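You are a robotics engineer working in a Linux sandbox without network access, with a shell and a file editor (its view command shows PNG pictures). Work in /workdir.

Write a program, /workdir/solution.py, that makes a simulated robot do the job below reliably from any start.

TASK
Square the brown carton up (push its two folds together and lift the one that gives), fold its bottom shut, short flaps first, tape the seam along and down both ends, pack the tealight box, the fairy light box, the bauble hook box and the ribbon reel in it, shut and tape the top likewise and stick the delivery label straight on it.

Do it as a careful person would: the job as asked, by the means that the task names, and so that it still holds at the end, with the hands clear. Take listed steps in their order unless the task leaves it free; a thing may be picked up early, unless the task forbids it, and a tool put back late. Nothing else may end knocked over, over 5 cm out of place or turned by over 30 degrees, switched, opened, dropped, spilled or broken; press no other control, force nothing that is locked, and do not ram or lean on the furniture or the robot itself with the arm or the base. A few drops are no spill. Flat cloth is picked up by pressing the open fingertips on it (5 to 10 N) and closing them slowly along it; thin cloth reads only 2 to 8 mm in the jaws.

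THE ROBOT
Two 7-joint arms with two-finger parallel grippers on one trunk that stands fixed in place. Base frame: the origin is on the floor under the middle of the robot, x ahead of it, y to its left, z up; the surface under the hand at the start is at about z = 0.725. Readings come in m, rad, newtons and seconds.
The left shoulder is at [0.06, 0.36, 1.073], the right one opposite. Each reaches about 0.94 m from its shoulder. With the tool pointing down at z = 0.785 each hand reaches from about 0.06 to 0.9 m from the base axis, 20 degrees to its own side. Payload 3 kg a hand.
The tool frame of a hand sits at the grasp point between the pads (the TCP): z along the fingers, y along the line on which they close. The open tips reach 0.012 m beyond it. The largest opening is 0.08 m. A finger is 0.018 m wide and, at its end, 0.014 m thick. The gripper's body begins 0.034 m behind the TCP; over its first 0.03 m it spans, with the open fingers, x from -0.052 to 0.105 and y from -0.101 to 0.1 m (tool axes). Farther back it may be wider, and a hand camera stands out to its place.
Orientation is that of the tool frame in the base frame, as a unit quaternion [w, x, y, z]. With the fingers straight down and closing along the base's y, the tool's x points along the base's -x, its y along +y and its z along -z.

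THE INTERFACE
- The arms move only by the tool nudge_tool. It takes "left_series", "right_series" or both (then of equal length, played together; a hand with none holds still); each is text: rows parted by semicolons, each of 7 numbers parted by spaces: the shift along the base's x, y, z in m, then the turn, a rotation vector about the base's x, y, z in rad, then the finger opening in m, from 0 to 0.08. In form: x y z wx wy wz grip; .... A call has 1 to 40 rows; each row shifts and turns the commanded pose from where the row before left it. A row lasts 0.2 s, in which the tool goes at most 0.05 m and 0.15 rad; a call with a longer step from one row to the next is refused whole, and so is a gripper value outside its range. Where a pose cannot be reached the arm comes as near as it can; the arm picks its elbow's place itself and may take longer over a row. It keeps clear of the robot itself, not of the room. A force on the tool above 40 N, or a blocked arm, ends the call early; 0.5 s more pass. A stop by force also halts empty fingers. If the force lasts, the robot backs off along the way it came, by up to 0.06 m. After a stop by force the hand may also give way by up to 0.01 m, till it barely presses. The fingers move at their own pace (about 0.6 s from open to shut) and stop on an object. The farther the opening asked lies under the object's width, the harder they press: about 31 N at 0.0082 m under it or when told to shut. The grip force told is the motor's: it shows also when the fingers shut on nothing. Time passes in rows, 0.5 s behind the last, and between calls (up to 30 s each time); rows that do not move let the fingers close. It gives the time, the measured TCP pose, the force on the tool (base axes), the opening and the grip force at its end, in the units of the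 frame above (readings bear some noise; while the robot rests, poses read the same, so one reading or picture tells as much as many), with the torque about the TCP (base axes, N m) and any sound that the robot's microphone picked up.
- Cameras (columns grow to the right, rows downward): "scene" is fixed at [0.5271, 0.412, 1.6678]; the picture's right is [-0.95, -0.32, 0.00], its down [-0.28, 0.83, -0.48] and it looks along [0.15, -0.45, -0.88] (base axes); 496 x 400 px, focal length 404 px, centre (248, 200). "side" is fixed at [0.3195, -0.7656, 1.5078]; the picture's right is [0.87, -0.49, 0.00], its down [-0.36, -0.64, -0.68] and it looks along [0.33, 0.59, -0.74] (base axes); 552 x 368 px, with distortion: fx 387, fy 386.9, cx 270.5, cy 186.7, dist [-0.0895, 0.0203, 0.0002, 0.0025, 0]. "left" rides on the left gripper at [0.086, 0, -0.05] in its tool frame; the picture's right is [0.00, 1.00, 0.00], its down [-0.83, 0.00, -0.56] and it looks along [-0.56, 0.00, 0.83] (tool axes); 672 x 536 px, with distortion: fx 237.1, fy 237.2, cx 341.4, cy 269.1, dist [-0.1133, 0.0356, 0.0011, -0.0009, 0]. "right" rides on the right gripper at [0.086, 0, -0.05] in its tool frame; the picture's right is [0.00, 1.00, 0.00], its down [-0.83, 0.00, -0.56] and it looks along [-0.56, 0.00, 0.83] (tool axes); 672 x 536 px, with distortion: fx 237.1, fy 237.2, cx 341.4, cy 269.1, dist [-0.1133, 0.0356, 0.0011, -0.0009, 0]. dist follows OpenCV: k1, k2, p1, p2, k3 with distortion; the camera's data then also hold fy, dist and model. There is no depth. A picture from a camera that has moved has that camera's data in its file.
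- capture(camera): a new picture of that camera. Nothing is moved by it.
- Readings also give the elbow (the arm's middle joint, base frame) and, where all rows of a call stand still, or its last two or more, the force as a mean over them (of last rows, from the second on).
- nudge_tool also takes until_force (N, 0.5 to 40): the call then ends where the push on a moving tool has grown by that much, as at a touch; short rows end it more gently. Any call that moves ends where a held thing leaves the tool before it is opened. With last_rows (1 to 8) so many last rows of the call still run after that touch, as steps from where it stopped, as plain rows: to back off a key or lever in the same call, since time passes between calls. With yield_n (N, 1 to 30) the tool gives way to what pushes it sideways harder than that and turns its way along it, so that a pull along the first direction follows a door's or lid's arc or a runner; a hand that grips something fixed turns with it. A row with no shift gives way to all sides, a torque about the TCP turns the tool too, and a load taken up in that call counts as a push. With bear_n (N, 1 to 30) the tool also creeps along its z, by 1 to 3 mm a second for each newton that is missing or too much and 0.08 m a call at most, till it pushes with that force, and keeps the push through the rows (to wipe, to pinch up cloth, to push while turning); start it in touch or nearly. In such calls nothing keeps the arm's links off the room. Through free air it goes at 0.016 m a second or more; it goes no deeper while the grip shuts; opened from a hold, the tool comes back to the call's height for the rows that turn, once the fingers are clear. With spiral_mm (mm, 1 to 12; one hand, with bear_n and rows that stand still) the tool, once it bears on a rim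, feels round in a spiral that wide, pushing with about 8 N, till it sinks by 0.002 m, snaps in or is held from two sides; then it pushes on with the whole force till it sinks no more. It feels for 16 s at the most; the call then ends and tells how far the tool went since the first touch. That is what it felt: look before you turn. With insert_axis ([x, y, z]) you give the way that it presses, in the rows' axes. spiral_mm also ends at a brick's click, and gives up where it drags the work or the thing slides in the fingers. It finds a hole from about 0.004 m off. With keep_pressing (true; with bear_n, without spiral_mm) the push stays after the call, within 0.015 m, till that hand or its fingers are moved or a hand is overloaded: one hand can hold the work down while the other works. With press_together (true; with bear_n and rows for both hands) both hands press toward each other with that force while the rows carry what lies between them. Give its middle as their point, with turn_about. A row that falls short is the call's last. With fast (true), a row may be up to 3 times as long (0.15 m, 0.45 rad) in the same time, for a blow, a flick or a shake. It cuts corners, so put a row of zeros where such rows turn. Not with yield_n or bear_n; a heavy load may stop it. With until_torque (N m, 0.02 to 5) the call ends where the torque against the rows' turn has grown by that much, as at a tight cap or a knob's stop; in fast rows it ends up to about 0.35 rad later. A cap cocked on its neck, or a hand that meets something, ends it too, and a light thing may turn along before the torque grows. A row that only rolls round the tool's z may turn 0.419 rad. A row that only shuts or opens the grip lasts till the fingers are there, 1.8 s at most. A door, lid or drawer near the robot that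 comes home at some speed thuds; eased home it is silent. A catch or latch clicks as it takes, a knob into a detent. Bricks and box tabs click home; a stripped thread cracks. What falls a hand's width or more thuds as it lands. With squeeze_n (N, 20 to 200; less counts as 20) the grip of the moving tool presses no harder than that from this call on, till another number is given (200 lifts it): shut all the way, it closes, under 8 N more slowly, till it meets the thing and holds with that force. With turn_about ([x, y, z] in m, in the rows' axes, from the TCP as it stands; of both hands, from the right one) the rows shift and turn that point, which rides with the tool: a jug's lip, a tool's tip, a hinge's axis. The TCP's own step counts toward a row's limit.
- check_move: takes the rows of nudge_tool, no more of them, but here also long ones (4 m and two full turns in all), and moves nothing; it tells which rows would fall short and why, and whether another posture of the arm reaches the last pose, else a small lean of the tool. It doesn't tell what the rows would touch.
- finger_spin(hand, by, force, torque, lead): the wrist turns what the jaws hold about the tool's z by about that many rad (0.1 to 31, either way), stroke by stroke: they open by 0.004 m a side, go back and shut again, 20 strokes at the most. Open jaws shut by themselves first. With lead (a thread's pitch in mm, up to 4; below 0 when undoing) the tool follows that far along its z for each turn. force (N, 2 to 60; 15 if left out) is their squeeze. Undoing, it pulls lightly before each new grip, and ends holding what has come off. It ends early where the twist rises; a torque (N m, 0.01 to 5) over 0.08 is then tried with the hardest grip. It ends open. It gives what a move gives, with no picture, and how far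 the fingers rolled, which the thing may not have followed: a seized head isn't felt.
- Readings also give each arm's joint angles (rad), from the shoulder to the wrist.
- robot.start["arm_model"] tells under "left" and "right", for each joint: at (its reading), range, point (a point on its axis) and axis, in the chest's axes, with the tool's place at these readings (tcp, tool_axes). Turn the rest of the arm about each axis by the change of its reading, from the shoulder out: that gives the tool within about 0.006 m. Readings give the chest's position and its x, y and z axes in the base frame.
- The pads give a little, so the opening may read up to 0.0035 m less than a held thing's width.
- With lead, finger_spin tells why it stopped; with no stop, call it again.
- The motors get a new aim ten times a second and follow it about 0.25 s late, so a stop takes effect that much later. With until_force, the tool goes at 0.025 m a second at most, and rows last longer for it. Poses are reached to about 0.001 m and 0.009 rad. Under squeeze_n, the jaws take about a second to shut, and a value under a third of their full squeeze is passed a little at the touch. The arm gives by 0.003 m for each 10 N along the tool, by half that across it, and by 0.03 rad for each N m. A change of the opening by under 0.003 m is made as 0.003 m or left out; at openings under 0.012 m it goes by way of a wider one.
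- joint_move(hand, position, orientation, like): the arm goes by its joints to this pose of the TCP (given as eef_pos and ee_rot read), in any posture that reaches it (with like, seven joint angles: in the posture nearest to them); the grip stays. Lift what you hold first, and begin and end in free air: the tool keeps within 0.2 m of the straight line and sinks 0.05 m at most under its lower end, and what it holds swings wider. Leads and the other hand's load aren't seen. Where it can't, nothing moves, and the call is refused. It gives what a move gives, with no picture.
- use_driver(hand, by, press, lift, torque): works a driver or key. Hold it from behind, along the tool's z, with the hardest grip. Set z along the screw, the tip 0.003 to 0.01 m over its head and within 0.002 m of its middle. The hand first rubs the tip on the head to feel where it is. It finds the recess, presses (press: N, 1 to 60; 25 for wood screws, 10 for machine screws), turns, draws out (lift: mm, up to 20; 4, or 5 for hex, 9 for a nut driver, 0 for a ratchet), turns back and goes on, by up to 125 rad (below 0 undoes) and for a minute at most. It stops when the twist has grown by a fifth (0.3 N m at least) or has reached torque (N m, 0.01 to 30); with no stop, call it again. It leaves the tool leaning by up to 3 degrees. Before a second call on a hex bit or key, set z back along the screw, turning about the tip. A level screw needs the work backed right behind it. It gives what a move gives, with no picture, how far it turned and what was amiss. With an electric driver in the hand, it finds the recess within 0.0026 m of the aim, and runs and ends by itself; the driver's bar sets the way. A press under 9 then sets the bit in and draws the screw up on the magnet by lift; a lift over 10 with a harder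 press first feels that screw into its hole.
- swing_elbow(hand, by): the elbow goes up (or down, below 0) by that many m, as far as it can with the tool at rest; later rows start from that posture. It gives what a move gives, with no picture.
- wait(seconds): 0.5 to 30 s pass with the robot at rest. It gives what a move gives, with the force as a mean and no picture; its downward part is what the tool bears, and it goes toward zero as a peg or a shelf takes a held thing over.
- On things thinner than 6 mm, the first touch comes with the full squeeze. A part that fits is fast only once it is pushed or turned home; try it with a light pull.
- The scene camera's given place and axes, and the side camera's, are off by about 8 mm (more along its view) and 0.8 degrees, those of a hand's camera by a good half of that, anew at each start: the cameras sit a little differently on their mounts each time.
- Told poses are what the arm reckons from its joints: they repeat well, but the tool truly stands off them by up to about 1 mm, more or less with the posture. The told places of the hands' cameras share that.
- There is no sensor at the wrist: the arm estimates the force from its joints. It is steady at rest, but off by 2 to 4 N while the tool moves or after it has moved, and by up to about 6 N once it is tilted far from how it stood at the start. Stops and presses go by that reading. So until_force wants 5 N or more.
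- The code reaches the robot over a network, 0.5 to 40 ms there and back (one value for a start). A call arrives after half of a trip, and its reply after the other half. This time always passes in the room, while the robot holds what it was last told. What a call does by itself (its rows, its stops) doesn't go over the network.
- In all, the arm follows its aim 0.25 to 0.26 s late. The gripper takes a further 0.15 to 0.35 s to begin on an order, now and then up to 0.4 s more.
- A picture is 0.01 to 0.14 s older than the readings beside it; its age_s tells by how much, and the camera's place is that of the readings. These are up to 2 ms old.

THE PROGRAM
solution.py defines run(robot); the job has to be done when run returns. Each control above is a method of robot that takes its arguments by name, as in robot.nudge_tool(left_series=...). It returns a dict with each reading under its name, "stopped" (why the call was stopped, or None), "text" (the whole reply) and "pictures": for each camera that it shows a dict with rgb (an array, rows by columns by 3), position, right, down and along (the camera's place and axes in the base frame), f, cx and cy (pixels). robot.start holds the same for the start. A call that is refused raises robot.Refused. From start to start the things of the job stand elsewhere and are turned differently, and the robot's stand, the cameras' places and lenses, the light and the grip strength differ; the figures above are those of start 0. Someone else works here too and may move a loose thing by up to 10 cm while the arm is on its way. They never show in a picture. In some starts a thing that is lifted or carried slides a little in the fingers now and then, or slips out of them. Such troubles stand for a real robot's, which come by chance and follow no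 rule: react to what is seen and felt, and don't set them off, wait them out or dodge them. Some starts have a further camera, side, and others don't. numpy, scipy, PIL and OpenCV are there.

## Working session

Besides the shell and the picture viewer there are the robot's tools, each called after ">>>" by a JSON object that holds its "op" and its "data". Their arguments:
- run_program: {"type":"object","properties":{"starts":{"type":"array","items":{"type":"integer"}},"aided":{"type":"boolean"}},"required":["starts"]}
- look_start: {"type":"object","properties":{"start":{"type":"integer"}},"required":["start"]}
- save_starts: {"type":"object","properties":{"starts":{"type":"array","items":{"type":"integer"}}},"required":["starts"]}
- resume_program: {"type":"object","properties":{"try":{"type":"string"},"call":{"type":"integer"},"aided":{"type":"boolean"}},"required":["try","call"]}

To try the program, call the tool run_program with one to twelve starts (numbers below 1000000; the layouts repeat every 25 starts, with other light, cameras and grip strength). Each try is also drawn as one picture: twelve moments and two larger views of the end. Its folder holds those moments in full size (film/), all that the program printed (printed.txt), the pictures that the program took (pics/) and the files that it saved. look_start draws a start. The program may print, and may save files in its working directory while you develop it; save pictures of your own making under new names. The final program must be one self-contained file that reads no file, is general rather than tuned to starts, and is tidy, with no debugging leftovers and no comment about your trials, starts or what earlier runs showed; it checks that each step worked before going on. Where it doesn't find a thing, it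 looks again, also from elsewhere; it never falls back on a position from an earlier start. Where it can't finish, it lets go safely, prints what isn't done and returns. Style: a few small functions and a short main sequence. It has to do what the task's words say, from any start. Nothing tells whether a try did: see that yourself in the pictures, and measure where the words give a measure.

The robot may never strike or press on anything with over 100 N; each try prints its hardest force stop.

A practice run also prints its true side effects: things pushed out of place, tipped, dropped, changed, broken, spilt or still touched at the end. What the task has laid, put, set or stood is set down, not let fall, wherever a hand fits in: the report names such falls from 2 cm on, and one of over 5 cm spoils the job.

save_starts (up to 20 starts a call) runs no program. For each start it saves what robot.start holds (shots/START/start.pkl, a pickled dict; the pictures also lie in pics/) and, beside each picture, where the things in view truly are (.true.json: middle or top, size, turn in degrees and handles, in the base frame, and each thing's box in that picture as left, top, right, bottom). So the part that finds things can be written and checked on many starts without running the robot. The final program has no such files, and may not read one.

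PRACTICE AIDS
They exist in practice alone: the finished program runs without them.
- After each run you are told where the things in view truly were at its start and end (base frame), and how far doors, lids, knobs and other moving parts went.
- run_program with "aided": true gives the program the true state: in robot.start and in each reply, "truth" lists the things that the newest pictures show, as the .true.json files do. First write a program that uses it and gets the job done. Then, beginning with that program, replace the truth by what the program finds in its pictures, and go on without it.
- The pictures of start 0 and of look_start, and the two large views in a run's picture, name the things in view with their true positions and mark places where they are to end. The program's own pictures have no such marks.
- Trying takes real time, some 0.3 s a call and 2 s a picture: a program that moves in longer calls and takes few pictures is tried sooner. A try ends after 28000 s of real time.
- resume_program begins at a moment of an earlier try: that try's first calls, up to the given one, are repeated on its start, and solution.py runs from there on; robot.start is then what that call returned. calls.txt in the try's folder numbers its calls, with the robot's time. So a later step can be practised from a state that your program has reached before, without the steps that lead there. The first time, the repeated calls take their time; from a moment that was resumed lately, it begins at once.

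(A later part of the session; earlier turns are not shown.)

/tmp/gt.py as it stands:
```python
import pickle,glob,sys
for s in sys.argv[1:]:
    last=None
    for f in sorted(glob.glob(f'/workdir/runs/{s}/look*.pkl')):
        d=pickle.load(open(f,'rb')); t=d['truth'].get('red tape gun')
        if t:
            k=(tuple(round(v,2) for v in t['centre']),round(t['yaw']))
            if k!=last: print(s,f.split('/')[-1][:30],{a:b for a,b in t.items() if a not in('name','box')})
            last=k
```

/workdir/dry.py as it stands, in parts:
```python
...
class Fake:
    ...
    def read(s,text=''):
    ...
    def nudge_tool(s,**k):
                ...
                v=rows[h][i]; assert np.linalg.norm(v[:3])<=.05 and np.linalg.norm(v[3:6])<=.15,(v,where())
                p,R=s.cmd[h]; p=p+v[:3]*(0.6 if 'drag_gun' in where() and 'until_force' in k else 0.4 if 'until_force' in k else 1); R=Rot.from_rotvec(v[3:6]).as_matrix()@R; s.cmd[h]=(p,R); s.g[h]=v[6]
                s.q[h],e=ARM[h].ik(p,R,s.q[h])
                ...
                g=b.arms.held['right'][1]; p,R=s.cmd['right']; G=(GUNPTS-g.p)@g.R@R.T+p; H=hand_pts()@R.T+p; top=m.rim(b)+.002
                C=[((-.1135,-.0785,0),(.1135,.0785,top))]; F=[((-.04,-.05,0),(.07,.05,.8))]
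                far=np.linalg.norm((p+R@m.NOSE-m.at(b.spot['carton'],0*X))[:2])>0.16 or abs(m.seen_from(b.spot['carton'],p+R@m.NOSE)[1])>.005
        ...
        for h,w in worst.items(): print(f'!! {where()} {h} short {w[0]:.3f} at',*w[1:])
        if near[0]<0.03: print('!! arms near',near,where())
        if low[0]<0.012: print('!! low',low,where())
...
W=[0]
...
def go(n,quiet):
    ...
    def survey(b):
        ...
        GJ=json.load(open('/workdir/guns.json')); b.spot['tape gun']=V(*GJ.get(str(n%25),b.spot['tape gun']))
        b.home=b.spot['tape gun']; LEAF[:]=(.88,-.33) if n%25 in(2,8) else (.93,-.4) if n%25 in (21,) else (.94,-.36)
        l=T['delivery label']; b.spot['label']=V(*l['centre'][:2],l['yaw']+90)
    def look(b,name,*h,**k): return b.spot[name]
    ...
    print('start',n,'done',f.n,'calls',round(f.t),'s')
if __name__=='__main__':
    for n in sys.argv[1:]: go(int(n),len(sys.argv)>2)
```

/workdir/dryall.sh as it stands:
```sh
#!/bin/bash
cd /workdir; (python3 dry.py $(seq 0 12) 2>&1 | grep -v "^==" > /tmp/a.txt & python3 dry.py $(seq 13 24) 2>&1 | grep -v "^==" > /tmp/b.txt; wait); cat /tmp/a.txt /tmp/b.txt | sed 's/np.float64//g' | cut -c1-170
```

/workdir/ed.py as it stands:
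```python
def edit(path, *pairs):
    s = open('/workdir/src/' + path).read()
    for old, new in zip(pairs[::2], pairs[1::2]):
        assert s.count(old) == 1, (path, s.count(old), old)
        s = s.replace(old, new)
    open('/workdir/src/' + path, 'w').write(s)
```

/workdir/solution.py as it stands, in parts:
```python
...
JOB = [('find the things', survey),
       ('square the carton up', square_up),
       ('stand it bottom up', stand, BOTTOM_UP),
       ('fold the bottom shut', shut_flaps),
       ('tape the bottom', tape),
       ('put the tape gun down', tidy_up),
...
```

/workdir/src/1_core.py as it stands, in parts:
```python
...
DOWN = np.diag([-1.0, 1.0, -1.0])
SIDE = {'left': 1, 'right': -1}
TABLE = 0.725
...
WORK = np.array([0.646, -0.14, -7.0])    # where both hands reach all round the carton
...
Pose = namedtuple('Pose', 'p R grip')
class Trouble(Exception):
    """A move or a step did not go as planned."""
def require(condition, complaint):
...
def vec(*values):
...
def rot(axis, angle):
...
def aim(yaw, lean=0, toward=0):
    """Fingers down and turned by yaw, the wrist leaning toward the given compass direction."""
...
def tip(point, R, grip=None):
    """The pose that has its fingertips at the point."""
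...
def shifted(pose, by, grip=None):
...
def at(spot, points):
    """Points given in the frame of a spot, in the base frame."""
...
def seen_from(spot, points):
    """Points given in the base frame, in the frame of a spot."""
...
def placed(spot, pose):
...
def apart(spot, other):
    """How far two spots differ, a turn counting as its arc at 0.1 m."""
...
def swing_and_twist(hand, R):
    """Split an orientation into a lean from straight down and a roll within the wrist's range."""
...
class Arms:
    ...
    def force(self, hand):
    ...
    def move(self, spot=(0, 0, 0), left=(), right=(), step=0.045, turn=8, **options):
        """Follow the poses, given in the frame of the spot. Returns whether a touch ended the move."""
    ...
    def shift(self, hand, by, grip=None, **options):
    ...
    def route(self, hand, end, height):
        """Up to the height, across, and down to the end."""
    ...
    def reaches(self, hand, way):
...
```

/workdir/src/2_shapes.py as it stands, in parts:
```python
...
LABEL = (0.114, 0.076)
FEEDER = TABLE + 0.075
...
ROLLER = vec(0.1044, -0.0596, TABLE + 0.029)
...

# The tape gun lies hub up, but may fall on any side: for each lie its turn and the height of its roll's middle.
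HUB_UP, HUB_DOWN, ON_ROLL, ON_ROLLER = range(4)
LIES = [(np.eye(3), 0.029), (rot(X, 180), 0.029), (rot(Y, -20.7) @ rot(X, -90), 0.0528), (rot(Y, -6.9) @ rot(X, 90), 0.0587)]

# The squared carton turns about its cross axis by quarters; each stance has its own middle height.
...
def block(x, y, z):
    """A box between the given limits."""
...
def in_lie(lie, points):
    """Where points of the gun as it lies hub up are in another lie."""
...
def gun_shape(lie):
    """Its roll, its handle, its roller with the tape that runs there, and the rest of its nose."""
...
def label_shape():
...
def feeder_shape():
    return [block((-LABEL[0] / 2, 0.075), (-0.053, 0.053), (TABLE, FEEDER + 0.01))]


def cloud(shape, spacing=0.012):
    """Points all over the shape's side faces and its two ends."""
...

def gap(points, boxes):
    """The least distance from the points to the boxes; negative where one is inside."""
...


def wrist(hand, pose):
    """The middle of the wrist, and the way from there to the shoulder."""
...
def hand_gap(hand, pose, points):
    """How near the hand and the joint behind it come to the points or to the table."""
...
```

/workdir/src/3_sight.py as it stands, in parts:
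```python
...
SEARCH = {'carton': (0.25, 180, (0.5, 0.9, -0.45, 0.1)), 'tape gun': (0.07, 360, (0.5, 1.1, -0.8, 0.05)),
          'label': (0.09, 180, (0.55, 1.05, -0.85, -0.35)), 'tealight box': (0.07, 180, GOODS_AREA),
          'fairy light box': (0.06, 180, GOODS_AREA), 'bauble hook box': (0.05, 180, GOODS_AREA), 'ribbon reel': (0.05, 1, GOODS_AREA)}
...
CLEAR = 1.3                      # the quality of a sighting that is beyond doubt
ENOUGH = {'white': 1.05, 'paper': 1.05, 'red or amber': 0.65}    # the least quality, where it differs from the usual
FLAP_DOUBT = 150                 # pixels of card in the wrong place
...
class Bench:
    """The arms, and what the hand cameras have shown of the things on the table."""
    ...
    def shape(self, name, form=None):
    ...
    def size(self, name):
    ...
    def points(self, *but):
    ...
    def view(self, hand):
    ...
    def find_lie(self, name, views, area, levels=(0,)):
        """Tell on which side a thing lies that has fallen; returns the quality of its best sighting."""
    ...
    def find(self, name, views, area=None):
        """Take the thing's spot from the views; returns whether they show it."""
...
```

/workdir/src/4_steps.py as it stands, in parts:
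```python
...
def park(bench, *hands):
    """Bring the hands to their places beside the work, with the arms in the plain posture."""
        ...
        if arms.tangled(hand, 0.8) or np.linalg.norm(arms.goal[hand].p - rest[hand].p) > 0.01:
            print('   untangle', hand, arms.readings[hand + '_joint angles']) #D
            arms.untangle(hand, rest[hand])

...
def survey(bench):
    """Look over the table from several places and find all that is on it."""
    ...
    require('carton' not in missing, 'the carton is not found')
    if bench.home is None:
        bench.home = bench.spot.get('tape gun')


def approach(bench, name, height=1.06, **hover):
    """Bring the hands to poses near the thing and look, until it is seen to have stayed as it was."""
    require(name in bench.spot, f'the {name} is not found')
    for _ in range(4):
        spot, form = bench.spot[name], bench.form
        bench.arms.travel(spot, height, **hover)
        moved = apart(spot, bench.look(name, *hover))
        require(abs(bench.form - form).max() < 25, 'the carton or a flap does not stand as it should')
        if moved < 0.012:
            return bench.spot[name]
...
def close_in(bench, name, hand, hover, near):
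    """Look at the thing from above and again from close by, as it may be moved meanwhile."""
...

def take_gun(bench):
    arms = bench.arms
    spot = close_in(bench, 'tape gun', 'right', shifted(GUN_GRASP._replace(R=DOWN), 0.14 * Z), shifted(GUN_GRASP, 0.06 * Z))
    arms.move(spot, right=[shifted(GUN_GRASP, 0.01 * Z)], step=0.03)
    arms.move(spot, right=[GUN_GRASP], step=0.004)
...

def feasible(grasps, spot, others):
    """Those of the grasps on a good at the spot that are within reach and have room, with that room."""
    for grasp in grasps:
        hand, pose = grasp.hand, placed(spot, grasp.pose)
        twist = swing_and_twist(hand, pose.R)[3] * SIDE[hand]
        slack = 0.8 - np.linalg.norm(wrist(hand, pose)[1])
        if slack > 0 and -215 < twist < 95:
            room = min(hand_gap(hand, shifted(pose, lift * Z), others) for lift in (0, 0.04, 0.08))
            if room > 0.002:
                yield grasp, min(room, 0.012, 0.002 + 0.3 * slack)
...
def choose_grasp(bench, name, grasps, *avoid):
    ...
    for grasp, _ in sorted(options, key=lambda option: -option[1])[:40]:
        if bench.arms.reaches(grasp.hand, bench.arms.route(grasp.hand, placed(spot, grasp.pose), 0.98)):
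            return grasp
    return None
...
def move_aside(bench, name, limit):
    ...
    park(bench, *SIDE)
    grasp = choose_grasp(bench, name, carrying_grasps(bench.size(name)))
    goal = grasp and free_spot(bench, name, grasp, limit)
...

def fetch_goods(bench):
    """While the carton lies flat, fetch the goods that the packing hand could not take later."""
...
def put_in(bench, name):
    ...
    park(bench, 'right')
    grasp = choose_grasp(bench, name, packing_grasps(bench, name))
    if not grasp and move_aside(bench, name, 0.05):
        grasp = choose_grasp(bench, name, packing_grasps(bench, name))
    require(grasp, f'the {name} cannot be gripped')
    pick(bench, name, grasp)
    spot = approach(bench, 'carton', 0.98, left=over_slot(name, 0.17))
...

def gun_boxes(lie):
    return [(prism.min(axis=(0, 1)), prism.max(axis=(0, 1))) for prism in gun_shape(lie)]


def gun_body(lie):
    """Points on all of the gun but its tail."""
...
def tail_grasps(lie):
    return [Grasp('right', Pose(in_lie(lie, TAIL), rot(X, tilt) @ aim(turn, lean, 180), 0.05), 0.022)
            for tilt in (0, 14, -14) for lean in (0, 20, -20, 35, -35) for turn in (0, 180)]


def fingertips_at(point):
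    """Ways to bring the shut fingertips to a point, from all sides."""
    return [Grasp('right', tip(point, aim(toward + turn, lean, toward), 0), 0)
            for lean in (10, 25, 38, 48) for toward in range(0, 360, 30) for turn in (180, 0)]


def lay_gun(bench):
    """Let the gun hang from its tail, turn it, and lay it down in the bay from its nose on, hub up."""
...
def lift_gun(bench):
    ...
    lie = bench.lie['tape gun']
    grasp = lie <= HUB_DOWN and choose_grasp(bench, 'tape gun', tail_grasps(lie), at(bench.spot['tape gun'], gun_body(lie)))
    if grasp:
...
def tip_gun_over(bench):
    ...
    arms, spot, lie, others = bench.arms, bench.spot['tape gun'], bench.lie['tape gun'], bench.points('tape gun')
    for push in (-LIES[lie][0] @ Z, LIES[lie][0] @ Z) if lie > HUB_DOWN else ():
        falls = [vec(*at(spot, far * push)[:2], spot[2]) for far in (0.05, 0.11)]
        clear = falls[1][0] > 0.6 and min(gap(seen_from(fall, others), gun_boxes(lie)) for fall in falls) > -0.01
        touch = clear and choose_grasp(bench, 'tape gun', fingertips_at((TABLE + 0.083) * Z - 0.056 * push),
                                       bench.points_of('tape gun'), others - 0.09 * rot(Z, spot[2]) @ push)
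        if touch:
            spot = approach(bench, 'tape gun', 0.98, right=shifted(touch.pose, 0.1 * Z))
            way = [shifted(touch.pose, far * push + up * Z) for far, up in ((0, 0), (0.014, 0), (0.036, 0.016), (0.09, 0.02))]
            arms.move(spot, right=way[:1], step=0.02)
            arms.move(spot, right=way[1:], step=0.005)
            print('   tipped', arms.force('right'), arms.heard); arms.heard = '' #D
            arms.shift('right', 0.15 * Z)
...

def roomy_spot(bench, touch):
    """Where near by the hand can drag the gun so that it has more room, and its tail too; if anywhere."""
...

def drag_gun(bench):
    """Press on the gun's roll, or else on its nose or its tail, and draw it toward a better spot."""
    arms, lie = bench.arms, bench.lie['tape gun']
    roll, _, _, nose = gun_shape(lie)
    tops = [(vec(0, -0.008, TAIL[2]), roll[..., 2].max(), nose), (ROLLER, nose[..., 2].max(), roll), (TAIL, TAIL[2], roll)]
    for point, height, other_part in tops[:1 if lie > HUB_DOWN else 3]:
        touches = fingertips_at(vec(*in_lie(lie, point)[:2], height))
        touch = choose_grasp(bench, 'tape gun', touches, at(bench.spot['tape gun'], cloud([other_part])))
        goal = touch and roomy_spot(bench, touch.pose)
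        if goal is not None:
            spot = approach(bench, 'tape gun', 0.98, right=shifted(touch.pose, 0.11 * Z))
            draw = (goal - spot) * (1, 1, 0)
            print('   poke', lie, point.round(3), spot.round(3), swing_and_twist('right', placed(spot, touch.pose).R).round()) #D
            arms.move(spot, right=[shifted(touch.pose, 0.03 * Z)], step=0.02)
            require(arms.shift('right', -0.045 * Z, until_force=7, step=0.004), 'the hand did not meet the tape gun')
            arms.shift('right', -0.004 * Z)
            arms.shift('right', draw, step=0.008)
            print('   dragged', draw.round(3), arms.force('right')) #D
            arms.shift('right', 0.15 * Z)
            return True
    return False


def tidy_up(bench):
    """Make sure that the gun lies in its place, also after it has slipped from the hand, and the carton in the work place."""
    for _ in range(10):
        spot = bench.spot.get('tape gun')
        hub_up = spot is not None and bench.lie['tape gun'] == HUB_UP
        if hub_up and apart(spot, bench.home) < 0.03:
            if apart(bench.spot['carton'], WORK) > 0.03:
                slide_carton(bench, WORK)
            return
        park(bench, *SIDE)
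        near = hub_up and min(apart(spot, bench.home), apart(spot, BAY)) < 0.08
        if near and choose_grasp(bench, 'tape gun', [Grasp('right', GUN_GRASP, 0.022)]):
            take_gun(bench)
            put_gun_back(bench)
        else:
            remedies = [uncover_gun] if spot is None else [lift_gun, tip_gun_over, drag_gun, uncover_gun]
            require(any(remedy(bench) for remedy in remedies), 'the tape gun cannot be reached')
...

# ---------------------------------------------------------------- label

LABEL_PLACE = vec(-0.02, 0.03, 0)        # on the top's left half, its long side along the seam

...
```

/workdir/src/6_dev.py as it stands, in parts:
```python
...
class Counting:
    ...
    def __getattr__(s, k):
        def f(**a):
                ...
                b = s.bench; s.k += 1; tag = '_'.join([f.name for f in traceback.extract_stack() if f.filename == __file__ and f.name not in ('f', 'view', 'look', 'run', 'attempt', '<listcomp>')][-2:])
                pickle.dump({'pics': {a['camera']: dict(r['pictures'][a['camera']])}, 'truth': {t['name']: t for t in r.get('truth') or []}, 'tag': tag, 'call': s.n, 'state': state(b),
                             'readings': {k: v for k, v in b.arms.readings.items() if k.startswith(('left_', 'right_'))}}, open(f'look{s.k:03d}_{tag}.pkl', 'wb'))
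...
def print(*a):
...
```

```bash
cd /workdir && python3 lk.py /tmp/m.png 2 1.0 062_149:33 062_149:34 && python3 /tmp/gt.py 062_start149 | cut -c1-200
```

```text
062_start149 look001_survey.pkl {'centre': [0.838, -0.437, 0.754], 'size': [0.307, 0.125, 0.058], 'yaw': 3.0, 'tilt': 0, 'foot_top_z': [0.725, 0.783], 'handles': [[0.746, -0.46, 0.754]]}
062_start149 look087_drag_gun_approach.pkl {'centre': [0.903, -0.19, 0.754], 'size': [0.307, 0.125, 0.058], 'yaw': -134.0, 'tilt': 0, 'foot_top_z': [0.725, 0.783], 'handles': [[0.955, -0.11, 0.754]]}
062_start149 look088_tidy_up_survey.pkl {'centre': [0.796, -0.312, 0.754], 'size': [0.307, 0.125, 0.058], 'yaw': -134.0, 'tilt': 0, 'foot_top_z': [0.725, 0.783], 'handles': [[0.849, -0.233, 0.754]]}
062_start149 look097_tidy_up_survey.pkl {'centre': [0.72, -0.428, 0.754], 'size': [0.307, 0.125, 0.058], 'yaw': -134.0, 'tilt': 0, 'foot_top_z': [0.725, 0.783], 'handles': [[0.772, -0.348, 0.754]]}
062_start149 look107_tidy_up_survey.pkl {'centre': [0.723, -0.398, 0.754], 'size': [0.307, 0.125, 0.058], 'yaw': 0.0, 'tilt': 0, 'foot_top_z': [0.725, 0.783], 'handles': [[0.63, -0.415, 0.754]]}
```

View /tmp/m.png

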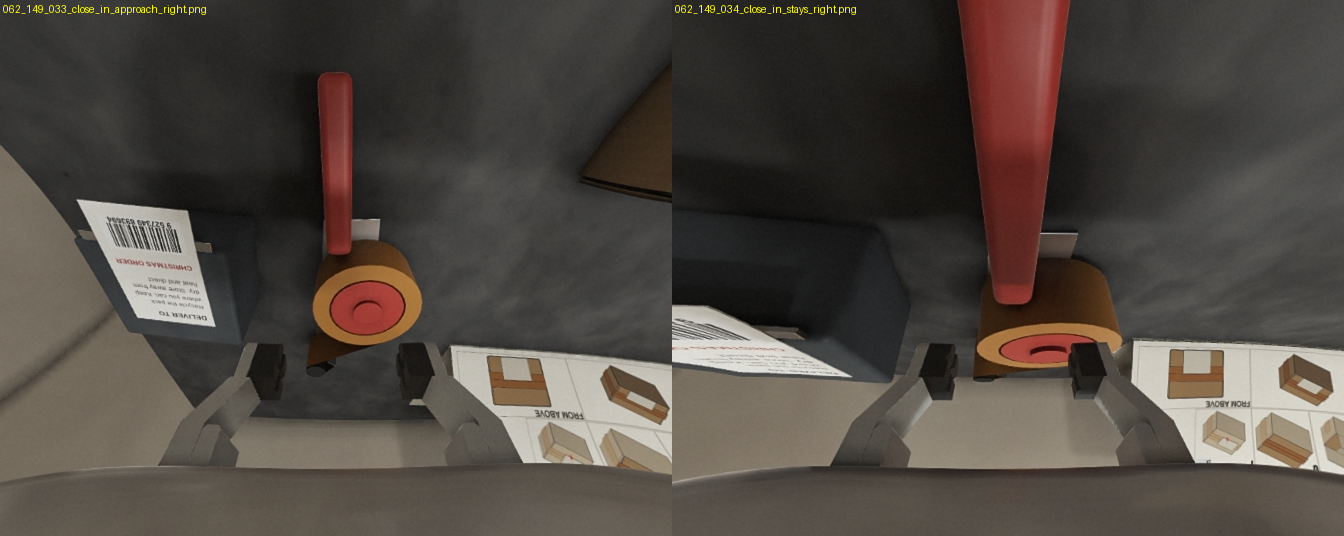

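```bash
cd /workdir && cat > off.py <<'P'
"""offline helper: load solution sources and rebuild a bench and its views from look pickles"""
import sys,glob,pickle,numpy as np,types,copy
m=types.ModuleType('sol'); src=''.join(open(f).read() for f in sorted(glob.glob('/workdir/src/[1-5]_*.py'))); m.__dict__['off']=lambda a:0
exec(compile(src,'sol','exec'),m.__dict__); m.print=lambda *a:None
np.set_printoptions(suppress=True,precision=3,linewidth=200)
def looks(run): return sorted(glob.glob(f'/workdir/runs/{run.replace("_","_start")}/look*.pkl'))
def bench_of(d):
    class R: start=d['readings']
    b=m.Bench(R); st=copy.deepcopy(d['state']); b.arms.held={h:(n,m.Pose(*g)) for h,(n,g) in st.pop('held').items()}; b.arms.lost=st.pop('lost',set())
    lie=st.pop('lie',0); b.lie.update(lie if isinstance(lie,dict) else {'tape gun':lie}); b.__dict__.update(st); return b
def view_of(b,d):
    b.arms.readings=d['readings']; b.robot=types.SimpleNamespace(capture=lambda camera:{'pictures':d['pics']}); return b.view(next(iter(d['pics'])))
def load(f): return pickle.load(open(f,'rb'))
P
cat > /tmp/ip.py <<'P'
import sys; sys.path.insert(0,'/workdir')
from off import *
for run in sys.argv[1:]:
    for f in looks(run):
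        if not f.endswith('pack_is_packed.pkl'): continue
        d=load(f); b=bench_of(d); v=[view_of(b,d)]; x,y,_=b.spot['carton']; out=[]; b.arms.lost=set(m.GOODS)
        names=[n for n in m.GOODS if n not in b.stowed]
        for n in names[:2]:
            q=b.find_lie(n,v,(x-.1,x+.1,y-.07,y+.07),levels=(0.007,0.043)); out.append(f'{n[:5]} {q:.2f}/{b.lie[n]}')
        print(run,f[-28:-19],' | '.join(out),flush=True)
P
(python3 /tmp/ip.py 062_141 062_142 062_143 062_144 062_145 > /tmp/a.txt & python3 /tmp/ip.py 062_147 062_148 062_151 062_152 056_115 > /tmp/b.txt; wait); cat /tmp/a.txt /tmp/b.txt; for n in tealight fairy bauble ribbon; do echo $n $(cat runs/062*/log.txt runs/056*/log.txt | grep -E "sight $n.* (8|14) " | awk '{for(i=1;i<=NF;i++) if($i==8||$i==14){print $(i+1); break}}' | sort -n | awk '{printf "%.1f\n",$1}' | uniq -c | awk '{printf "%s:%s ",$2,$1}'); done
```

```text
062_141 1/look071 teali 1.60/0 | fairy 0.00/0
062_141 1/look076 fairy 1.58/0 | baubl 0.79/0
062_141 1/look081 baubl 1.77/0 | ribbo 0.65/1
062_142 2/look076 teali 1.56/1 | fairy 0.00/0
062_142 2/look091 fairy 1.36/1 | baubl 0.97/0
062_142 2/look119 baubl 1.83/0 | ribbo 0.65/1
062_142 2/look124 ribbo 1.67/0
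062_143 3/look060 teali 1.67/0 | fairy 0.00/0
062_144 4/look099 teali 1.63/0 | fairy 0.00/0
062_144 4/look104 fairy 1.60/0 | baubl 1.02/1
062_144 4/look109 baubl 1.78/0 | ribbo 0.60/1
062_144 4/look114 ribbo 1.66/0
062_145 5/look102 teali 0.00/0 | fairy 0.00/0
062_145 5/look118 teali 0.00/0 | fairy 0.00/0
062_147 7/look066 teali 1.63/0 | fairy 0.00/0
062_147 7/look071 fairy 1.57/0 | baubl 0.70/0
062_147 7/look119 baubl 1.72/0 | ribbo 0.66/1
062_147 7/look124 ribbo 1.17/0
062_148 8/look063 teali 1.62/0 | fairy 0.00/0
062_148 8/look088 fairy 1.45/0 | baubl 1.10/0
062_148 8/look107 baubl 1.67/0 | ribbo 0.69/1
062_148 8/look132 ribbo 1.65/0
062_151 1/look057 teali 1.58/0 | fairy 0.00/0
062_151 1/look086 fairy 1.06/1 | baubl 0.90/1
062_151 1/look091 baubl 1.52/1 | ribbo 0.24/1
062_152 2/look087 teali 1.51/0 | fairy 0.00/0
062_152 2/look092 fairy 1.57/0 | baubl 0.90/0
062_152 2/look097 baubl 1.78/0 | ribbo 0.62/1
062_152 2/look102 ribbo 1.66/0
056_115 5/look062 teali 1.67/0 | fairy 0.00/0
056_115 5/look067 fairy 1.48/0 | baubl 1.35/0
056_115 5/look072 baubl 1.65/0 | ribbo 0.77/1
056_115 5/look077 ribbo 1.65/0
tealight 0.0:9 0.1:2 0.2:1 0.7:4 0.8:8 1.0:1 1.1:7 1.2:6 1.3:5 1.4:2 1.5:6 1.6:17 1.7:30 1.8:23 1.9:1
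fairy 0.0:4 0.1:2 0.3:2 0.8:2 1.0:1 1.1:9 1.2:8 1.3:6 1.4:8 1.5:1 1.6:24 1.7:41 1.8:21 1.9:2
bauble 0.5:1 0.6:2 0.7:7 0.8:6 1.1:1 1.6:2 1.7:3 1.8:21 1.9:68
ribbon 0.6:5 0.7:7 0.8:2 0.9:7 1.0:12 1.1:16 1.2:5 1.3:5 1.4:12 1.5:26 1.6:52 1.7:15
```

```bash
cd /workdir && cp -r src src_062 && cat > /tmp/e2.py <<'P'
from ed import edit
edit('2_shapes.py',
'''# The tape gun lies hub up, but may fall on any side: for each lie its turn and the height of its roll's middle.
HUB_UP, HUB_DOWN, ON_ROLL, ON_ROLLER = range(4)
LIES = [(np.eye(3), 0.029), (rot(X, 180), 0.029), (rot(Y, -20.7) @ rot(X, -90), 0.0528), (rot(Y, -6.9) @ rot(X, 90), 0.0587)]
''','''# The tape gun lies hub up, but may fall on any side, or stay on edge with its tail propped up.
# For each lie its turn and the height of its roll's middle.
HUB_UP, HUB_DOWN, ON_ROLL, ON_ROLLER = range(4)
LIES = [(np.eye(3), 0.029), (rot(X, 180), 0.029), (rot(Y, -20.7) @ rot(X, -90), 0.0528), (rot(Y, -6.9) @ rot(X, 90), 0.0587),
        *[(rot(Y, pitch) @ rot(X, lean - 90), 0.056) for pitch, lean in ((-4, 0), (12, 0), (28, 0), (28, 24), (28, -24))]]
''',
'''    return [block((-LABEL[0] / 2, 0.075), (-0.053, 0.053), (TABLE, FEEDER + 0.01))]
''','''    return [*label_shape(), block((-0.035, 0.085), (-0.06, 0.06), (TABLE, FEEDER + 0.002))]
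''',
'''def gap(points, boxes):''','''def bounds(shape):
    return [(prism.min(axis=(0, 1)), prism.max(axis=(0, 1))) for prism in shape]


def gap(points, boxes):''')
edit('3_sight.py', "ENOUGH = {'white': 1.05,", "ENOUGH = {'white': 1.2,")
edit('4_steps.py',
'''    if bench.home is None:
        bench.home = bench.spot.get('tape gun')
''','''    if bench.home is None and 'tape gun' in bench.spot:
        spots = [bench.spot['tape gun'] + 0.035 * way for way in (0 * X, -X, Y, X)]
        bench.home = max(spots, key=lambda spot: min(room_at_gun(bench, spot), 0.005))
''',
'''def take_gun(bench):
    arms = bench.arms
    spot = close_in(bench, 'tape gun', 'right', shifted(GUN_GRASP._replace(R=DOWN), 0.14 * Z), shifted(GUN_GRASP, 0.06 * Z))
''','''def room_at_gun(bench, spot):
    return hand_gap('right', placed(spot, GUN_GRASP), bench.points('tape gun'))


def take_gun(bench):
    arms = bench.arms
    spot = close_in(bench, 'tape gun', 'right', shifted(GUN_GRASP._replace(R=DOWN), 0.14 * Z), shifted(GUN_GRASP, 0.06 * Z))
    require(room_at_gun(bench, spot) > -0.002, 'there is no room for the hand at the tape gun')
''',
'''def feasible(grasps, spot, others):
    """Those of the grasps on a good at the spot that are within reach and have room, with that room."""
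    for grasp in grasps:
        hand, pose = grasp.hand, placed(spot, grasp.pose)
''','''def fingertips_at(hand, point):
    """Ways to bring the shut fingertips to a point, from all sides."""
    return [Grasp(hand, tip(point, aim(toward + turn, lean, toward), 0), 0)
            for lean in (10, 25, 38, 48, 56) for toward in range(0, 360, 15) for turn in (180, 0)]


def lead_in(grasp):
    """The way by which the hand comes and goes: from above to a pinch, along the fingers to a touch."""
    back = Z if grasp.width else -grasp.pose.R[:, 2]
    return [shifted(grasp.pose, offset) for offset in (0.08 * back + 0.05 * Z, 0.08 * back, 0.04 * back, 0 * Z)]


def feasible(grasps, spot, others):
    """Those of the grasps on a thing at the spot that are within reach and have room, with that room."""
    for grasp in grasps:
        hand, pose = grasp.hand, placed(spot, grasp.pose)
''',
'''            room = min(hand_gap(hand, shifted(pose, lift * Z), others) for lift in (0, 0.04, 0.08))
''','''            room = min(hand_gap(hand, placed(spot, stop), others) for stop in lead_in(grasp))
''',
'''        if bench.arms.reaches(grasp.hand, bench.arms.route(grasp.hand, placed(spot, grasp.pose), 0.98)):
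''','''        first, *way = [placed(spot, pose) for pose in lead_in(grasp)]
        if bench.arms.reaches(grasp.hand, bench.arms.route(grasp.hand, first, 0.98) + way):
''',
'''def fetch_goods(bench):''','''def roomy_spot(bench, name, touch, grasps, bay):
    """Where near by, toward the bay, the hand can drag a thing so that it has more room, also for the grasps; if anywhere."""
    here, others, boxes = bench.spot[name], bench.points(name), bounds(bench.shape(name))

    def merit(spot):
        way = [here + share * (spot - here) for share in (0, 0.3, 0.6, 1)]
        rooms = [gap(seen_from(place, others), boxes) for place in way]
        squeeze = min(0, min(rooms) - min(rooms[0], 0.005), *(hand_gap(touch.hand, placed(place, touch.pose), others) for place in way))
        options = feasible(grasps, spot, np.concatenate([others, backdrop(bench, name, spot)]))
        gain = max([0] + [0.01 + room for _, room in options]) if grasps else 0.3 * rooms[-1]
        return gain + min(rooms[-1], 0.02) + 3 * squeeze - 0.08 * np.hypot(*(spot[:2] - bay[:2]))

    spots = [vec(x, y, here[2]) for x in np.arange(0.63, max(0.86, here[0] - 0.05), 0.035) for y in np.arange(-0.53, 0.3, 0.035)]
    best = max((spot for spot in spots if 0.03 < apart(spot, here) < 0.18), key=merit, default=here)
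    return best if merit(best) > merit(here) + 0.002 else None


def drag(bench, name, touch, goal):
    """Press on a thing with the fingertips and draw it over the table."""
    arms, hand = bench.arms, touch.hand
    first, *way = [shifted(pose, 0.012 * Z) for pose in lead_in(touch)]
    spot = approach(bench, name, 0.98, **{hand: first})
    print('   poke', name, bench.lie[name], spot.round(3), swing_and_twist(hand, placed(spot, touch.pose).R).round()) #D
    arms.move(spot, **{hand: way}, step=0.012)
    require(arms.shift(hand, -0.03 * Z, until_force=7, step=0.004), f'the hand did not meet the {name}')
    arms.shift(hand, -0.004 * Z)
    arms.shift(hand, (goal - spot) * (1, 1, 0), step=0.008)
    print('   dragged', (goal - spot).round(3), arms.force(hand)) #D
    arms.move(goal * (1, 1, 0) + spot * Z, **{hand: [way[-1], first]}, step=0.02)


def drag_out(bench, name):
    """Draw a good away from what hems it in; returns whether there is a way to."""
    top = (TABLE + bench.size(name)[2]) * Z
    touch = choose_grasp(bench, name, [touch for hand in SIDE for touch in fingertips_at(hand, top)])
    goal = touch and roomy_spot(bench, name, touch, packing_grasps(bench, name), vec(0.68, 0.2))
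    if goal is not None:
        drag(bench, name, touch, goal)
        park(bench, touch.hand)
        survey(bench)
    return goal is not None


def fetch_goods(bench):''',
'''    grasp = choose_grasp(bench, name, packing_grasps(bench, name))
    if not grasp and move_aside(bench, name, 0.05):
        grasp = choose_grasp(bench, name, packing_grasps(bench, name))
    require(grasp, f'the {name} cannot be gripped')
''','''    for _ in range(4):
        grasp = name in bench.spot and choose_grasp(bench, name, packing_grasps(bench, name))
        if grasp or name not in bench.spot or not (move_aside(bench, name, 0.05) or drag_out(bench, name)):
            break
    require(grasp, f'the {name} cannot be gripped')
''',
'''def gun_boxes(lie):
    return [(prism.min(axis=(0, 1)), prism.max(axis=(0, 1))) for prism in gun_shape(lie)]


''','',
'''def fingertips_at(point):
    """Ways to bring the shut fingertips to a point, from all sides."""
    return [Grasp('right', tip(point, aim(toward + turn, lean, toward), 0), 0)
            for lean in (10, 25, 38, 48) for toward in range(0, 360, 30) for turn in (180, 0)]


''','',
'''if lie > HUB_DOWN else ():
        falls''','''if lie in (ON_ROLL, ON_ROLLER) else ():
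        falls''',
'gun_boxes(lie)) for fall in falls)','bounds(gun_shape(lie))) for fall in falls)',
"fingertips_at((TABLE + 0.083) * Z - 0.056 * push)","fingertips_at('right', (TABLE + 0.083) * Z - 0.056 * push)",
'''            spot = approach(bench, 'tape gun', 0.98, right=shifted(touch.pose, 0.1 * Z))
            way = [shifted(touch.pose, far * push + up * Z) for far, up in ((0, 0), (0.014, 0), (0.036, 0.016), (0.09, 0.02))]
            arms.move(spot, right=way[:1], step=0.02)
            arms.move(spot, right=way[1:], step=0.005)
''','''            spot = approach(bench, 'tape gun', 0.98, right=lead_in(touch)[0])
            way = [shifted(touch.pose, far * push + up * Z) for far, up in ((0.014, 0), (0.036, 0.016), (0.09, 0.02))]
            arms.move(spot, right=lead_in(touch), step=0.02)
            arms.move(spot, right=way, step=0.005)
''')
s=open('/workdir/src/4_steps.py').read()
a=s.index('def roomy_spot(bench, touch):'); b=s.index('def tidy_up(bench):')
s=s[:a]+'''def drag_gun(bench):
    """Press on the gun's roll, or else on its nose or its tail, and draw it home or toward a better spot."""
    lie, here = bench.lie['tape gun'], bench.spot['tape gun']
    roll, _, _, nose = gun_shape(lie)
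    tops = [(vec(0, -0.008, TAIL[2]), roll[..., 2].max(), nose), (ROLLER, nose[..., 2].max(), roll), (TAIL, TAIL[2] + 0.016, roll)]
    for point, height, other_part in tops[:1 if lie > HUB_DOWN else 3]:
        touches = fingertips_at('right', vec(*in_lie(lie, point)[:2], height))
        touch = choose_grasp(bench, 'tape gun', touches, at(here, cloud([other_part])))
        goal = touch and (bench.home if near_home(bench, 0.05) else roomy_spot(bench, 'tape gun', touch, tail_grasps(lie)[:6], BAY))
        if goal is not None:
            drag(bench, 'tape gun', touch, goal)
            return True
    return False


def near_home(bench, limit):
    return 'tape gun' in bench.spot and bench.lie['tape gun'] == HUB_UP and apart(bench.spot['tape gun'], bench.home) < limit


def tidy_up(bench):
    """Make sure that the gun lies in its place, also after it has slipped from the hand, and the carton in the work place."""
    for _ in range(10):
        spot = bench.spot.get('tape gun')
        if near_home(bench, 0.025) and room_at_gun(bench, spot) > 0:
            if apart(bench.spot['carton'], WORK) > 0.03:
                slide_carton(bench, WORK)
            return
        park(bench, *SIDE)
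        handy = near_home(bench, 0.08) or near_home(bench, 0.4) and apart(spot, BAY) < 0.08
        if handy and choose_grasp(bench, 'tape gun', [Grasp('right', GUN_GRASP, 0.022)]):
            take_gun(bench)
            put_gun_back(bench)
        else:
            remedies = [uncover_gun] if spot is None else [lift_gun, tip_gun_over, drag_gun, uncover_gun][near_home(bench, 0.05):]
            require(any(remedy(bench) for remedy in remedies), 'the tape gun cannot be reached')
            park(bench, 'right')
            survey(bench)
    raise Trouble('the tape gun is not in its place')
'''+s[s.index('\n\n# ---------------------------------------------------------------- label'):]
s=s.replace('''            for tilt in (0, 14, -14) for lean in (0, 20, -20, 35, -35) for turn in (0, 180)]
''','''            for tilt in (0, 14, -14) for lean in (0, 20, -20, 35, -35) for turn in (0, 180) if lie <= HUB_DOWN]
''')
s=s.replace('''    grasp = lie <= HUB_DOWN and choose_grasp(''','''    grasp = choose_grasp(''')
open('/workdir/src/4_steps.py','w').write(s)
P
python3 /tmp/e2.py && grep -n "gun_boxes\|fingertips_at" src/*.py | cut -c1-140; cat > /tmp/sv.py <<'P'
import sys; sys.path.insert(0,'/workdir')
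from off import *
import time
def survey_at(run,first,names):
    L=[f for f in looks(run) if int(f.split('look')[-1][:3])>=first][:8]; D=[load(f) for f in L]; b=bench_of(D[0]); V=[view_of(b,d) for d in D]
    b.find('carton',V,m.SEARCH['carton'][2]); T={}
    for d in D: T.update(d['truth'])
    for n in names:
        t=time.time(); Q=[]; s0=m.Bench.sight
        def sight(*a,**k): r=s0(*a,**k); Q.append(round(float(r.quality),2)); return r
        m.Bench.sight=sight; ok=b.find(n,V,m.SEARCH[n][2]); m.Bench.sight=s0
        tr=T.get('red '+n if n=='tape gun' else n)
        print(run,first,n,ok,'lie',b.lie[n],b.spot.get(n),Q,tr and (tr['centre'],tr['yaw'],tr['tilt']),round(time.time()-t),'s',flush=True)
    return b
if __name__=='__main__':
    for a in sys.argv[1:]:
        r,i,n=a.split(':'); survey_at(r,int(i),[k for k in m.COLOURS if k.startswith(n)])
P
ls runs/062_start146/look*survey.pkl | sed -n 9p;ls runs/062_start150/look*.pkl | sed -n '88,95p' | xargs -n1 basename; (python3 /tmp/sv.py 062_152:116:tape 062_146:35:tape > /tmp/a.txt 2>&1 & python3 /tmp/sv.py 062_150:91:tape 062_150:35:tape > /tmp/b.txt 2>&1; wait); cat /tmp/a.txt /tmp/b.txt
```

```text
src/4_steps.py:571:def fingertips_at(hand, point):
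src/4_steps.py:703:    touch = choose_grasp(bench, name, [touch for hand in SIDE for touch in fingertips_at(hand, top)])
src/4_steps.py:825:        touch = clear and choose_grasp(bench, 'tape gun', fingertips_at('right', (TABLE + 0.083) * Z - 0.056 * push),
src/4_steps.py:844:        touches = fingertips_at('right', vec(*in_lie(lie, point)[:2], height))
runs/062_start146/look038_survey.pkl
look088_survey.pkl
look089_survey.pkl
look090_survey.pkl
look091_survey.pkl
look092_survey.pkl
look093_survey.pkl
look094_survey.pkl
look095_survey.pkl
062_152 116 tape gun True lie 7 [   0.872   -0.22  -171.172] [0.32, 0.59, 0.53, 0.7, 0.54, 0.45, 0.75, 1.02, 0.71, 1.02] ([0.899, -0.21, 0.809], -173.0, 67) 11 s
062_146 35 tape gun True lie 0 [ 0.739 -0.458 25.386] [1.37] ([0.711, -0.482, 0.754], 26.0, 0) 0 s
062_150 91 tape gun True lie 6 [   0.904   -0.219 -173.123] [0.39, 0.58, 0.61, 0.63, 0.59, 0.51, 1.03, 0.89, 0.87, 1.03] ([0.926, -0.215, 0.802], -174.0, 90) 12 s
062_150 35 tape gun True lie 1 [   0.863   -0.311 -100.388] [0.54, 1.4, 0.42, 0.49, 0.3, 0.3, 0.37, 0.38, 0.37, 1.4] None 12 s
```

```bash
cd /workdir && cat > /tmp/e3.py <<'P'
from ed import edit
edit('4_steps.py',
'''def near_home(bench, limit):
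    return 'tape gun' in bench.spot and bench.lie['tape gun'] == HUB_UP and apart(bench.spot['tape gun'], bench.home) < limit
''','''def gun_near(bench, spot, limit):
    """Whether the gun lies hub up within the limit of the spot."""
    return 'tape gun' in bench.spot and bench.lie['tape gun'] == HUB_UP and apart(bench.spot['tape gun'], spot) < limit
''',
'''(bench.home if near_home(bench, 0.05) else roomy_spot(bench, 'tape gun', touch, tail_grasps(lie)[:6], BAY))''',
'''(bench.home if almost_home else roomy_spot(bench, 'tape gun', touch, tail_grasps(lie)[:6], BAY))''',
'''    roll, _, _, nose = gun_shape(lie)
''','''    almost_home = gun_near(bench, bench.home, 0.06)
    roll, _, _, nose = gun_shape(lie)
''',
'if near_home(bench, 0.025) and','if gun_near(bench, bench.home, 0.025) and',
'handy = near_home(bench, 0.08) or near_home(bench, 0.4) and apart(spot, BAY) < 0.08','handy = gun_near(bench, bench.home, 0.08) or gun_near(bench, BAY, 0.08)',
'''[lift_gun, tip_gun_over, drag_gun, uncover_gun][near_home(bench, 0.05):]
''','''[drag_gun, lift_gun] if handy else [lift_gun, tip_gun_over, drag_gun]
''',
'''require(any(remedy(bench) for remedy in remedies), 'the tape gun''','''require(any(remedy(bench) for remedy in (*remedies, uncover_gun)), 'the tape gun''',
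'remedies = [uncover_gun] if spot is None','remedies = [] if spot is None')
P
python3 /tmp/e3.py; cat > dgun.py <<'P'
"""dry test of the recoveries: dgun.py layout stance thing,lie,x,y,yaw ... (thing = first letters)"""
import sys,time,numpy as np
import dry; from dry import m
np.set_printoptions(suppress=True,precision=3,linewidth=200)
n=int(sys.argv[1]); stance=int(sys.argv[2]); V=m.vec; G='tape gun'
def exp(b):
    m.square_up(b)
    b.stance=stance; m.survey=lambda b:None; start=dict(b.spot)
    dg,tg,sc=m.drag,m.tip_gun_over,m.slide_carton
    def drag(b,name,touch,goal):
        print('  drag',name,touch.hand,m.swing_and_twist(touch.hand,m.placed(b.spot[name],touch.pose).R).round(),b.spot[name],goal); dg(b,name,touch,goal); b.spot[name]=V(*goal[:2],b.spot[name][2])
        if b.lie[name]>3 and goal[0]<0.8: b.lie[name]=2
    def tipo(b):
        r=tg(b); s=b.spot[G]
        if r:
            d=b.arms.goal['right'].p-V(*s[:2],0); d[2]=0; d/=np.linalg.norm(d); up=d@m.rot(m.Z,s[2])@m.LIES[b.lie[G]][0]@m.Z<0
            b.spot[G]=s+0.085*d; b.lie[G]=0 if up else 1; print('  tip',b.lie[G],b.spot[G])
        return r
    lg=m.lay_gun
    def lay(b): print('  lay',b.lie[G],m.swing_and_twist('right',b.arms.goal['right'].R).round()); lg(b)
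    def slide(b,g): print('  slide',g); sc(b,g)
    m.drag,m.tip_gun_over,m.lay_gun,m.slide_carton=drag,tipo,lay,slide
    for a in sys.argv[3:]:
        k,*c=a.split(','); c=V(*map(float,c)); name=[x for x in m.COLOURS if x.startswith(k)][0]; dry.W[0]=0.022
        b.spot=dict(start); b.spot['carton']=m.WORK.copy(); b.lie=dict.fromkeys(b.lie,0); b.lie[name],b.spot[name]=int(c[0]),c[1:]; t=time.time(); print('CASE',a)
        b.form=V(0,89,89,50,50) if name==G else m.SPLAYED
        if stance==4: [b.spot.pop(k) for k in list(m.GOODS)[:list(m.GOODS).index(name) if name!=G else 4]]
        try: m.tidy_up(b) if name==G else m.put_in(b,name)
        except m.Trouble as e: print('  TROUBLE',e)
        print('  s',round(time.time()-t))
m.JOB[1:]=[('x',exp)]
dry.go(n,True)
P
sed -i "s/'drag_gun' in where()/'drag:' in where()/g; s/(0.6 if 'drag:'/(0.4 if 'drag:'/; s/F=\[((-.04,-.05,0),(.07,.05,.8))\]/F=[((-.035,-.06,0),(.085,.06,.8))]/" dry.py; sed -i "s/        b.home=b.spot\['tape gun'\]; LEAF/        LEAF/; s/^        l=T\['delivery label'\]; b.spot\['label'\]=V(\*l\['centre'\]\[:2\],l\['yaw'\]+90)/&\n        b.home=max([b.spot['tape gun']+0.035*w for w in (0*X,-X,Y,X)],key=lambda s:min(m.room_at_gun(b,s),0.005)); print('home',(b.home-b.spot['tape gun']).round(3),round(m.room_at_gun(b,b.spot['tape gun']),3))/" dry.py; sed -i 's/if near\[0\]<0.03:/if near[0]<0.02:/; s/gh\[0\]<0.012 and gh\[:3\]!=(0.002,.left.,2)/gh[0]<0.006/' dry.py; cat src/[1-5]_*.py > solution.py; (timeout 550 python3 dgun.py 21 2 tape,2,0.9318,-0.0526,-113.8 tape,6,0.904,-0.219,-173 tape,0,0.893,-0.089,-169 > /tmp/a.txt 2>&1 & timeout 550 python3 dgun.py 16 4 ribbon,0,0.759,-0.016,0 fairy,0,0.701,0.067,-14 fairy,0,0.66,-0.035,-7 tea,1,0.62,-0.03,10 bau,0,0.81,-0.1,30 bau,0,0.66,-0.26,0 > /tmp/b.txt 2>&1; wait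); cat /tmp/a.txt /tmp/b.txt | sed 's/np.float64//g' | cut -c1-190
```

```text
home [0. 0. 0.] 0.023
   bring bauble hook box ('left', array([  -7.,  -24.,    0., -197.])) [   0.72    0.28 -107.  ]
   bring fairy light box ('left', array([  0.,  -0.,   0., -53.])) [  0.62   0.28 -53.  ]
CASE tape,2,0.9318,-0.0526,-113.8
  slide [ 0.668  0.039 -7.   ]
  TROUBLE the tape gun cannot be reached
  s 8
CASE tape,6,0.904,-0.219,-173
  drag tape gun right [ 30. -23.   0.  52.] [   0.904   -0.219 -173.   ] [   0.805   -0.355 -173.   ]
  drag tape gun right [  1. -10.   0.   7.] [   0.805   -0.355 -173.   ] [   0.77    -0.425 -173.   ]
!! hit ((-0.012), 'right', 'tape gun') tidy_up:1653/<genexpr>:1653/tip_gun_over:1610
  tip 0 [   0.761   -0.34  -173.   ]
  drag tape gun right [ 6. -8.  0. 37.] [   0.761   -0.34  -173.   ] [   0.7    -0.39 -173.  ]
  lay 0 [  2. -20.   0. 187.]
  s 32
CASE tape,0,0.893,-0.089,-169
  slide [ 0.668  0.039 -7.   ]
  drag tape gun right [ 32. -21.   0.  56.] [   0.893   -0.089 -169.   ] [   0.84   -0.25 -169.  ]
  drag tape gun right [  2. -10.   0.  11.] [   0.84   -0.25 -169.  ] [   0.735   -0.39  -169.   ]
  TROUBLE the tape gun cannot be reached
  s 48
start 21 done 135 calls 350 s
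home [0. 0. 0.] 0.027
   bring tealight box ('left', array([  0.,  -0.,   0., -28.])) [  0.7    0.34 -28.  ]
CASE ribbon,0,0.759,-0.016,0
   bring ribbon reel None None
  drag ribbon reel left [ -37.   10.    0. -105.] [ 0.759 -0.016  0.   ] [0.665 0.135 0.   ]
!! low ((0.006), 'left') put_in:1510/drag_out:1485/drag:1472
!! low ((0.002), 'left') put_in:1510/drag_out:1485/drag:1473
!! low ((0.002), 'left') put_in:1510/drag_out:1485/drag:1474
  s 29
CASE fairy,0,0.701,0.067,-14
   bring fairy light box ('left', array([ -26.,  -26.,    0., -205.])) [  0.7    0.26 -14.  ]
!! hit ((0.006), 'left', 'fairy light box') put_in:1510/move_aside:1441/pick:1400
!! hit ((0.006), 'left', 'fairy light box') put_in:1510/move_aside:1441/pick:1401/hold:186
  s 7
CASE fairy,0,0.66,-0.035,-7
   bring fairy light box None None
  TROUBLE the fairy light box cannot be gripped
  s 19
CASE tea,1,0.62,-0.03,10
   bring tealight box None None
  TROUBLE the tealight box cannot be gripped
  s 21
CASE bau,0,0.81,-0.1,30
   bring bauble hook box None None
  TROUBLE the bauble hook box cannot be gripped
  s 7
CASE bau,0,0.66,-0.26,0
   bring bauble hook box None None
  TROUBLE the bauble hook box cannot be gripped
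  s 15
start 16 done 85 calls 203 s
```

```bash
cd /workdir && cat > /tmp/dbg.py <<'P'
import sys; sys.path.insert(0,'/workdir')
from off import *
V=m.vec;G='tape gun'
d=load(looks('062_146')[-1]); b=bench_of(d); print(b.spot)
def best(name,grasps,extra=()):
    spot=b.spot[name]; sets={'things':b.points(name),'back':m.backdrop(b,name,spot),**dict(extra)}; out=[]
    for g in grasps:
        pose=m.placed(spot,g.pose); tw=m.swing_and_twist(g.hand,pose.R); slack=0.8-np.linalg.norm(m.wrist(g.hand,pose)[1])
        if slack>-0.04 and -215<tw[3]*m.SIDE[g.hand]<95:
            r={k:round(float(min(m.hand_gap(g.hand,m.placed(spot,s),P) for s in m.lead_in(g))),3) for k,P in sets.items()}; out.append((min(min(r.values()),slack),g.hand,tw.round(),round(slack,3),r))
    for o in sorted(out,key=lambda o:-o[0])[:4]: print(*o[1:])
roll,_,_,nose=m.gun_shape(2)
for c in (b.spot['carton'],m.WORK,m.WORK-0.15*m.Y):
  b.spot['carton']=c; print('carton',c)
  for h in m.SIDE: best(G,m.fingertips_at(h,V(*m.in_lie(2,V(0,-.008,.754))[:2],roll[...,2].max())),[('nose',m.at(b.spot[G],m.cloud([nose])))])
b.spot['carton']=V(.668,.039,-7); b.lie[G]=0
for s in (V(.735,-.39,-169),V(.665,-.39,-169)):
  b.spot[G]=s; print('tail',s); best(G,m.tail_grasps(0),[('body',m.at(s,m.gun_body(0)))])
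P
python3 /tmp/dbg.py | sed 's/np.float64//g' | cut -c1-330
```

```text
{'carton': array([ 0.663,  0.042, -7.317]), 'tape gun': array([   0.932,   -0.052, -113.841]), 'label': array([ 0.71 , -0.706, 18.786]), 'tealight box': array([ 0.626,  0.185, -9.331]), 'fairy light box': array([  0.621,   0.28 , -53.262]), 'ribbon reel': array([ 0.775,  0.18 , -0.5  ]), 'bauble hook box': array([ 0.721,  0.279,
carton [ 0.663  0.042 -7.317]
left [ -7. -47.   0.  -9.] -0.012 {'things': -0.07, 'back': 0.058, 'nose': -0.012}
left [  -7.  -47.    0. -189.] -0.012 {'things': -0.07, 'back': 0.092, 'nose': -0.012}
left [-15. -35.   0. -24.] -0.03 {'things': -0.072, 'back': 0.078, 'nose': -0.011}
left [ -15.  -35.    0. -204.] -0.03 {'things': -0.072, 'back': 0.087, 'nose': -0.011}
right [  4. -38.   0.   6.] 0.003 {'things': -0.01, 'back': 0.078, 'nose': -0.012}
right [  4. -38.   0. 186.] 0.003 {'things': -0.01, 'back': 0.088, 'nose': -0.012}
right [ 14. -35.   0.  21.] 0.007 {'things': 0.002, 'back': 0.078, 'nose': -0.013}
right [ 14. -35.   0. 201.] 0.007 {'things': 0.002, 'back': 0.088, 'nose': -0.013}
carton [ 0.646 -0.14  -7.   ]
left [-35. -44.   0. -39.] 0.005 {'things': 0.024, 'back': 0.044, 'nose': 0.01}
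left [-19. -44.   0. -24.] -0.005 {'things': 0.003, 'back': 0.058, 'nose': -0.006}
left [ -19.  -44.    0. -204.] -0.005 {'things': 0.003, 'back': 0.089, 'nose': -0.006}
left [-23. -51.   0. -24.] 0.011 {'things': -0.01, 'back': 0.044, 'nose': -0.001}
right [-19. -44.   0. -24.] -0.02 {'things': -0.031, 'back': 0.058, 'nose': -0.006}
right [-19. -44.   0. 156.] -0.02 {'things': -0.031, 'back': 0.089, 'nose': -0.006}
right [  9. -23.   0.  21.] -0.034 {'things': -0.034, 'back': 0.082, 'nose': -0.011}
right [  9. -23.   0. 201.] -0.034 {'things': -0.034, 'back': 0.063, 'nose': -0.011}
carton [ 0.646 -0.29  -7.   ]
left [-35. -44.   0. -39.] 0.005 {'things': 0.044, 'back': 0.044, 'nose': 0.01}
left [-23. -51.   0. -24.] 0.011 {'things': 0.044, 'back': 0.044, 'nose': -0.001}
left [-19. -44.   0. -24.] -0.005 {'things': 0.058, 'back': 0.058, 'nose': -0.006}
left [ -19.  -44.    0. -204.] -0.005 {'things': 0.101, 'back': 0.089, 'nose': -0.006}
right [-23. -51.   0. -24.] -0.012 {'things': 0.044, 'back': 0.044, 'nose': -0.001}
right [-23. -51.   0. 156.] -0.012 {'things': 0.089, 'back': 0.09, 'nose': -0.001}
right [  4. -38.   0.   6.] 0.003 {'things': 0.045, 'back': 0.078, 'nose': -0.012}
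right [  4. -38.   0. 186.] 0.003 {'things': 0.045, 'back': 0.088, 'nose': -0.012}
tail [   0.735   -0.39  -169.   ]
right [  7. -34.   0. 191.] 0.068 {'things': 0.032, 'back': 0.01, 'body': -0.006}
right [ -5. -37.   0. 195.] 0.074 {'things': 0.016, 'back': 0.013, 'body': -0.006}
right [ 19. -32.   0. 187.] 0.059 {'things': 0.016, 'back': 0.005, 'body': -0.006}
right [  4. -20.   0. 191.] 0.026 {'things': 0.05, 'back': -0.007, 'body': 0.01}
tail [   0.665   -0.39  -169.   ]
right [-14.  -3.   0.  11.] 0.032 {'things': 0.033, 'back': 0.033, 'body': 0.023}
right [ 0. -0.  0. 11.] 0.027 {'things': 0.059, 'back': 0.059, 'body': 0.02}
right [-14.  -3.   0. 191.] 0.032 {'things': 0.033, 'back': 0.019, 'body': 0.028}
right [  0.  -0.   0. 191.] 0.027 {'things': 0.059, 'back': 0.017, 'body': 0.028}
```

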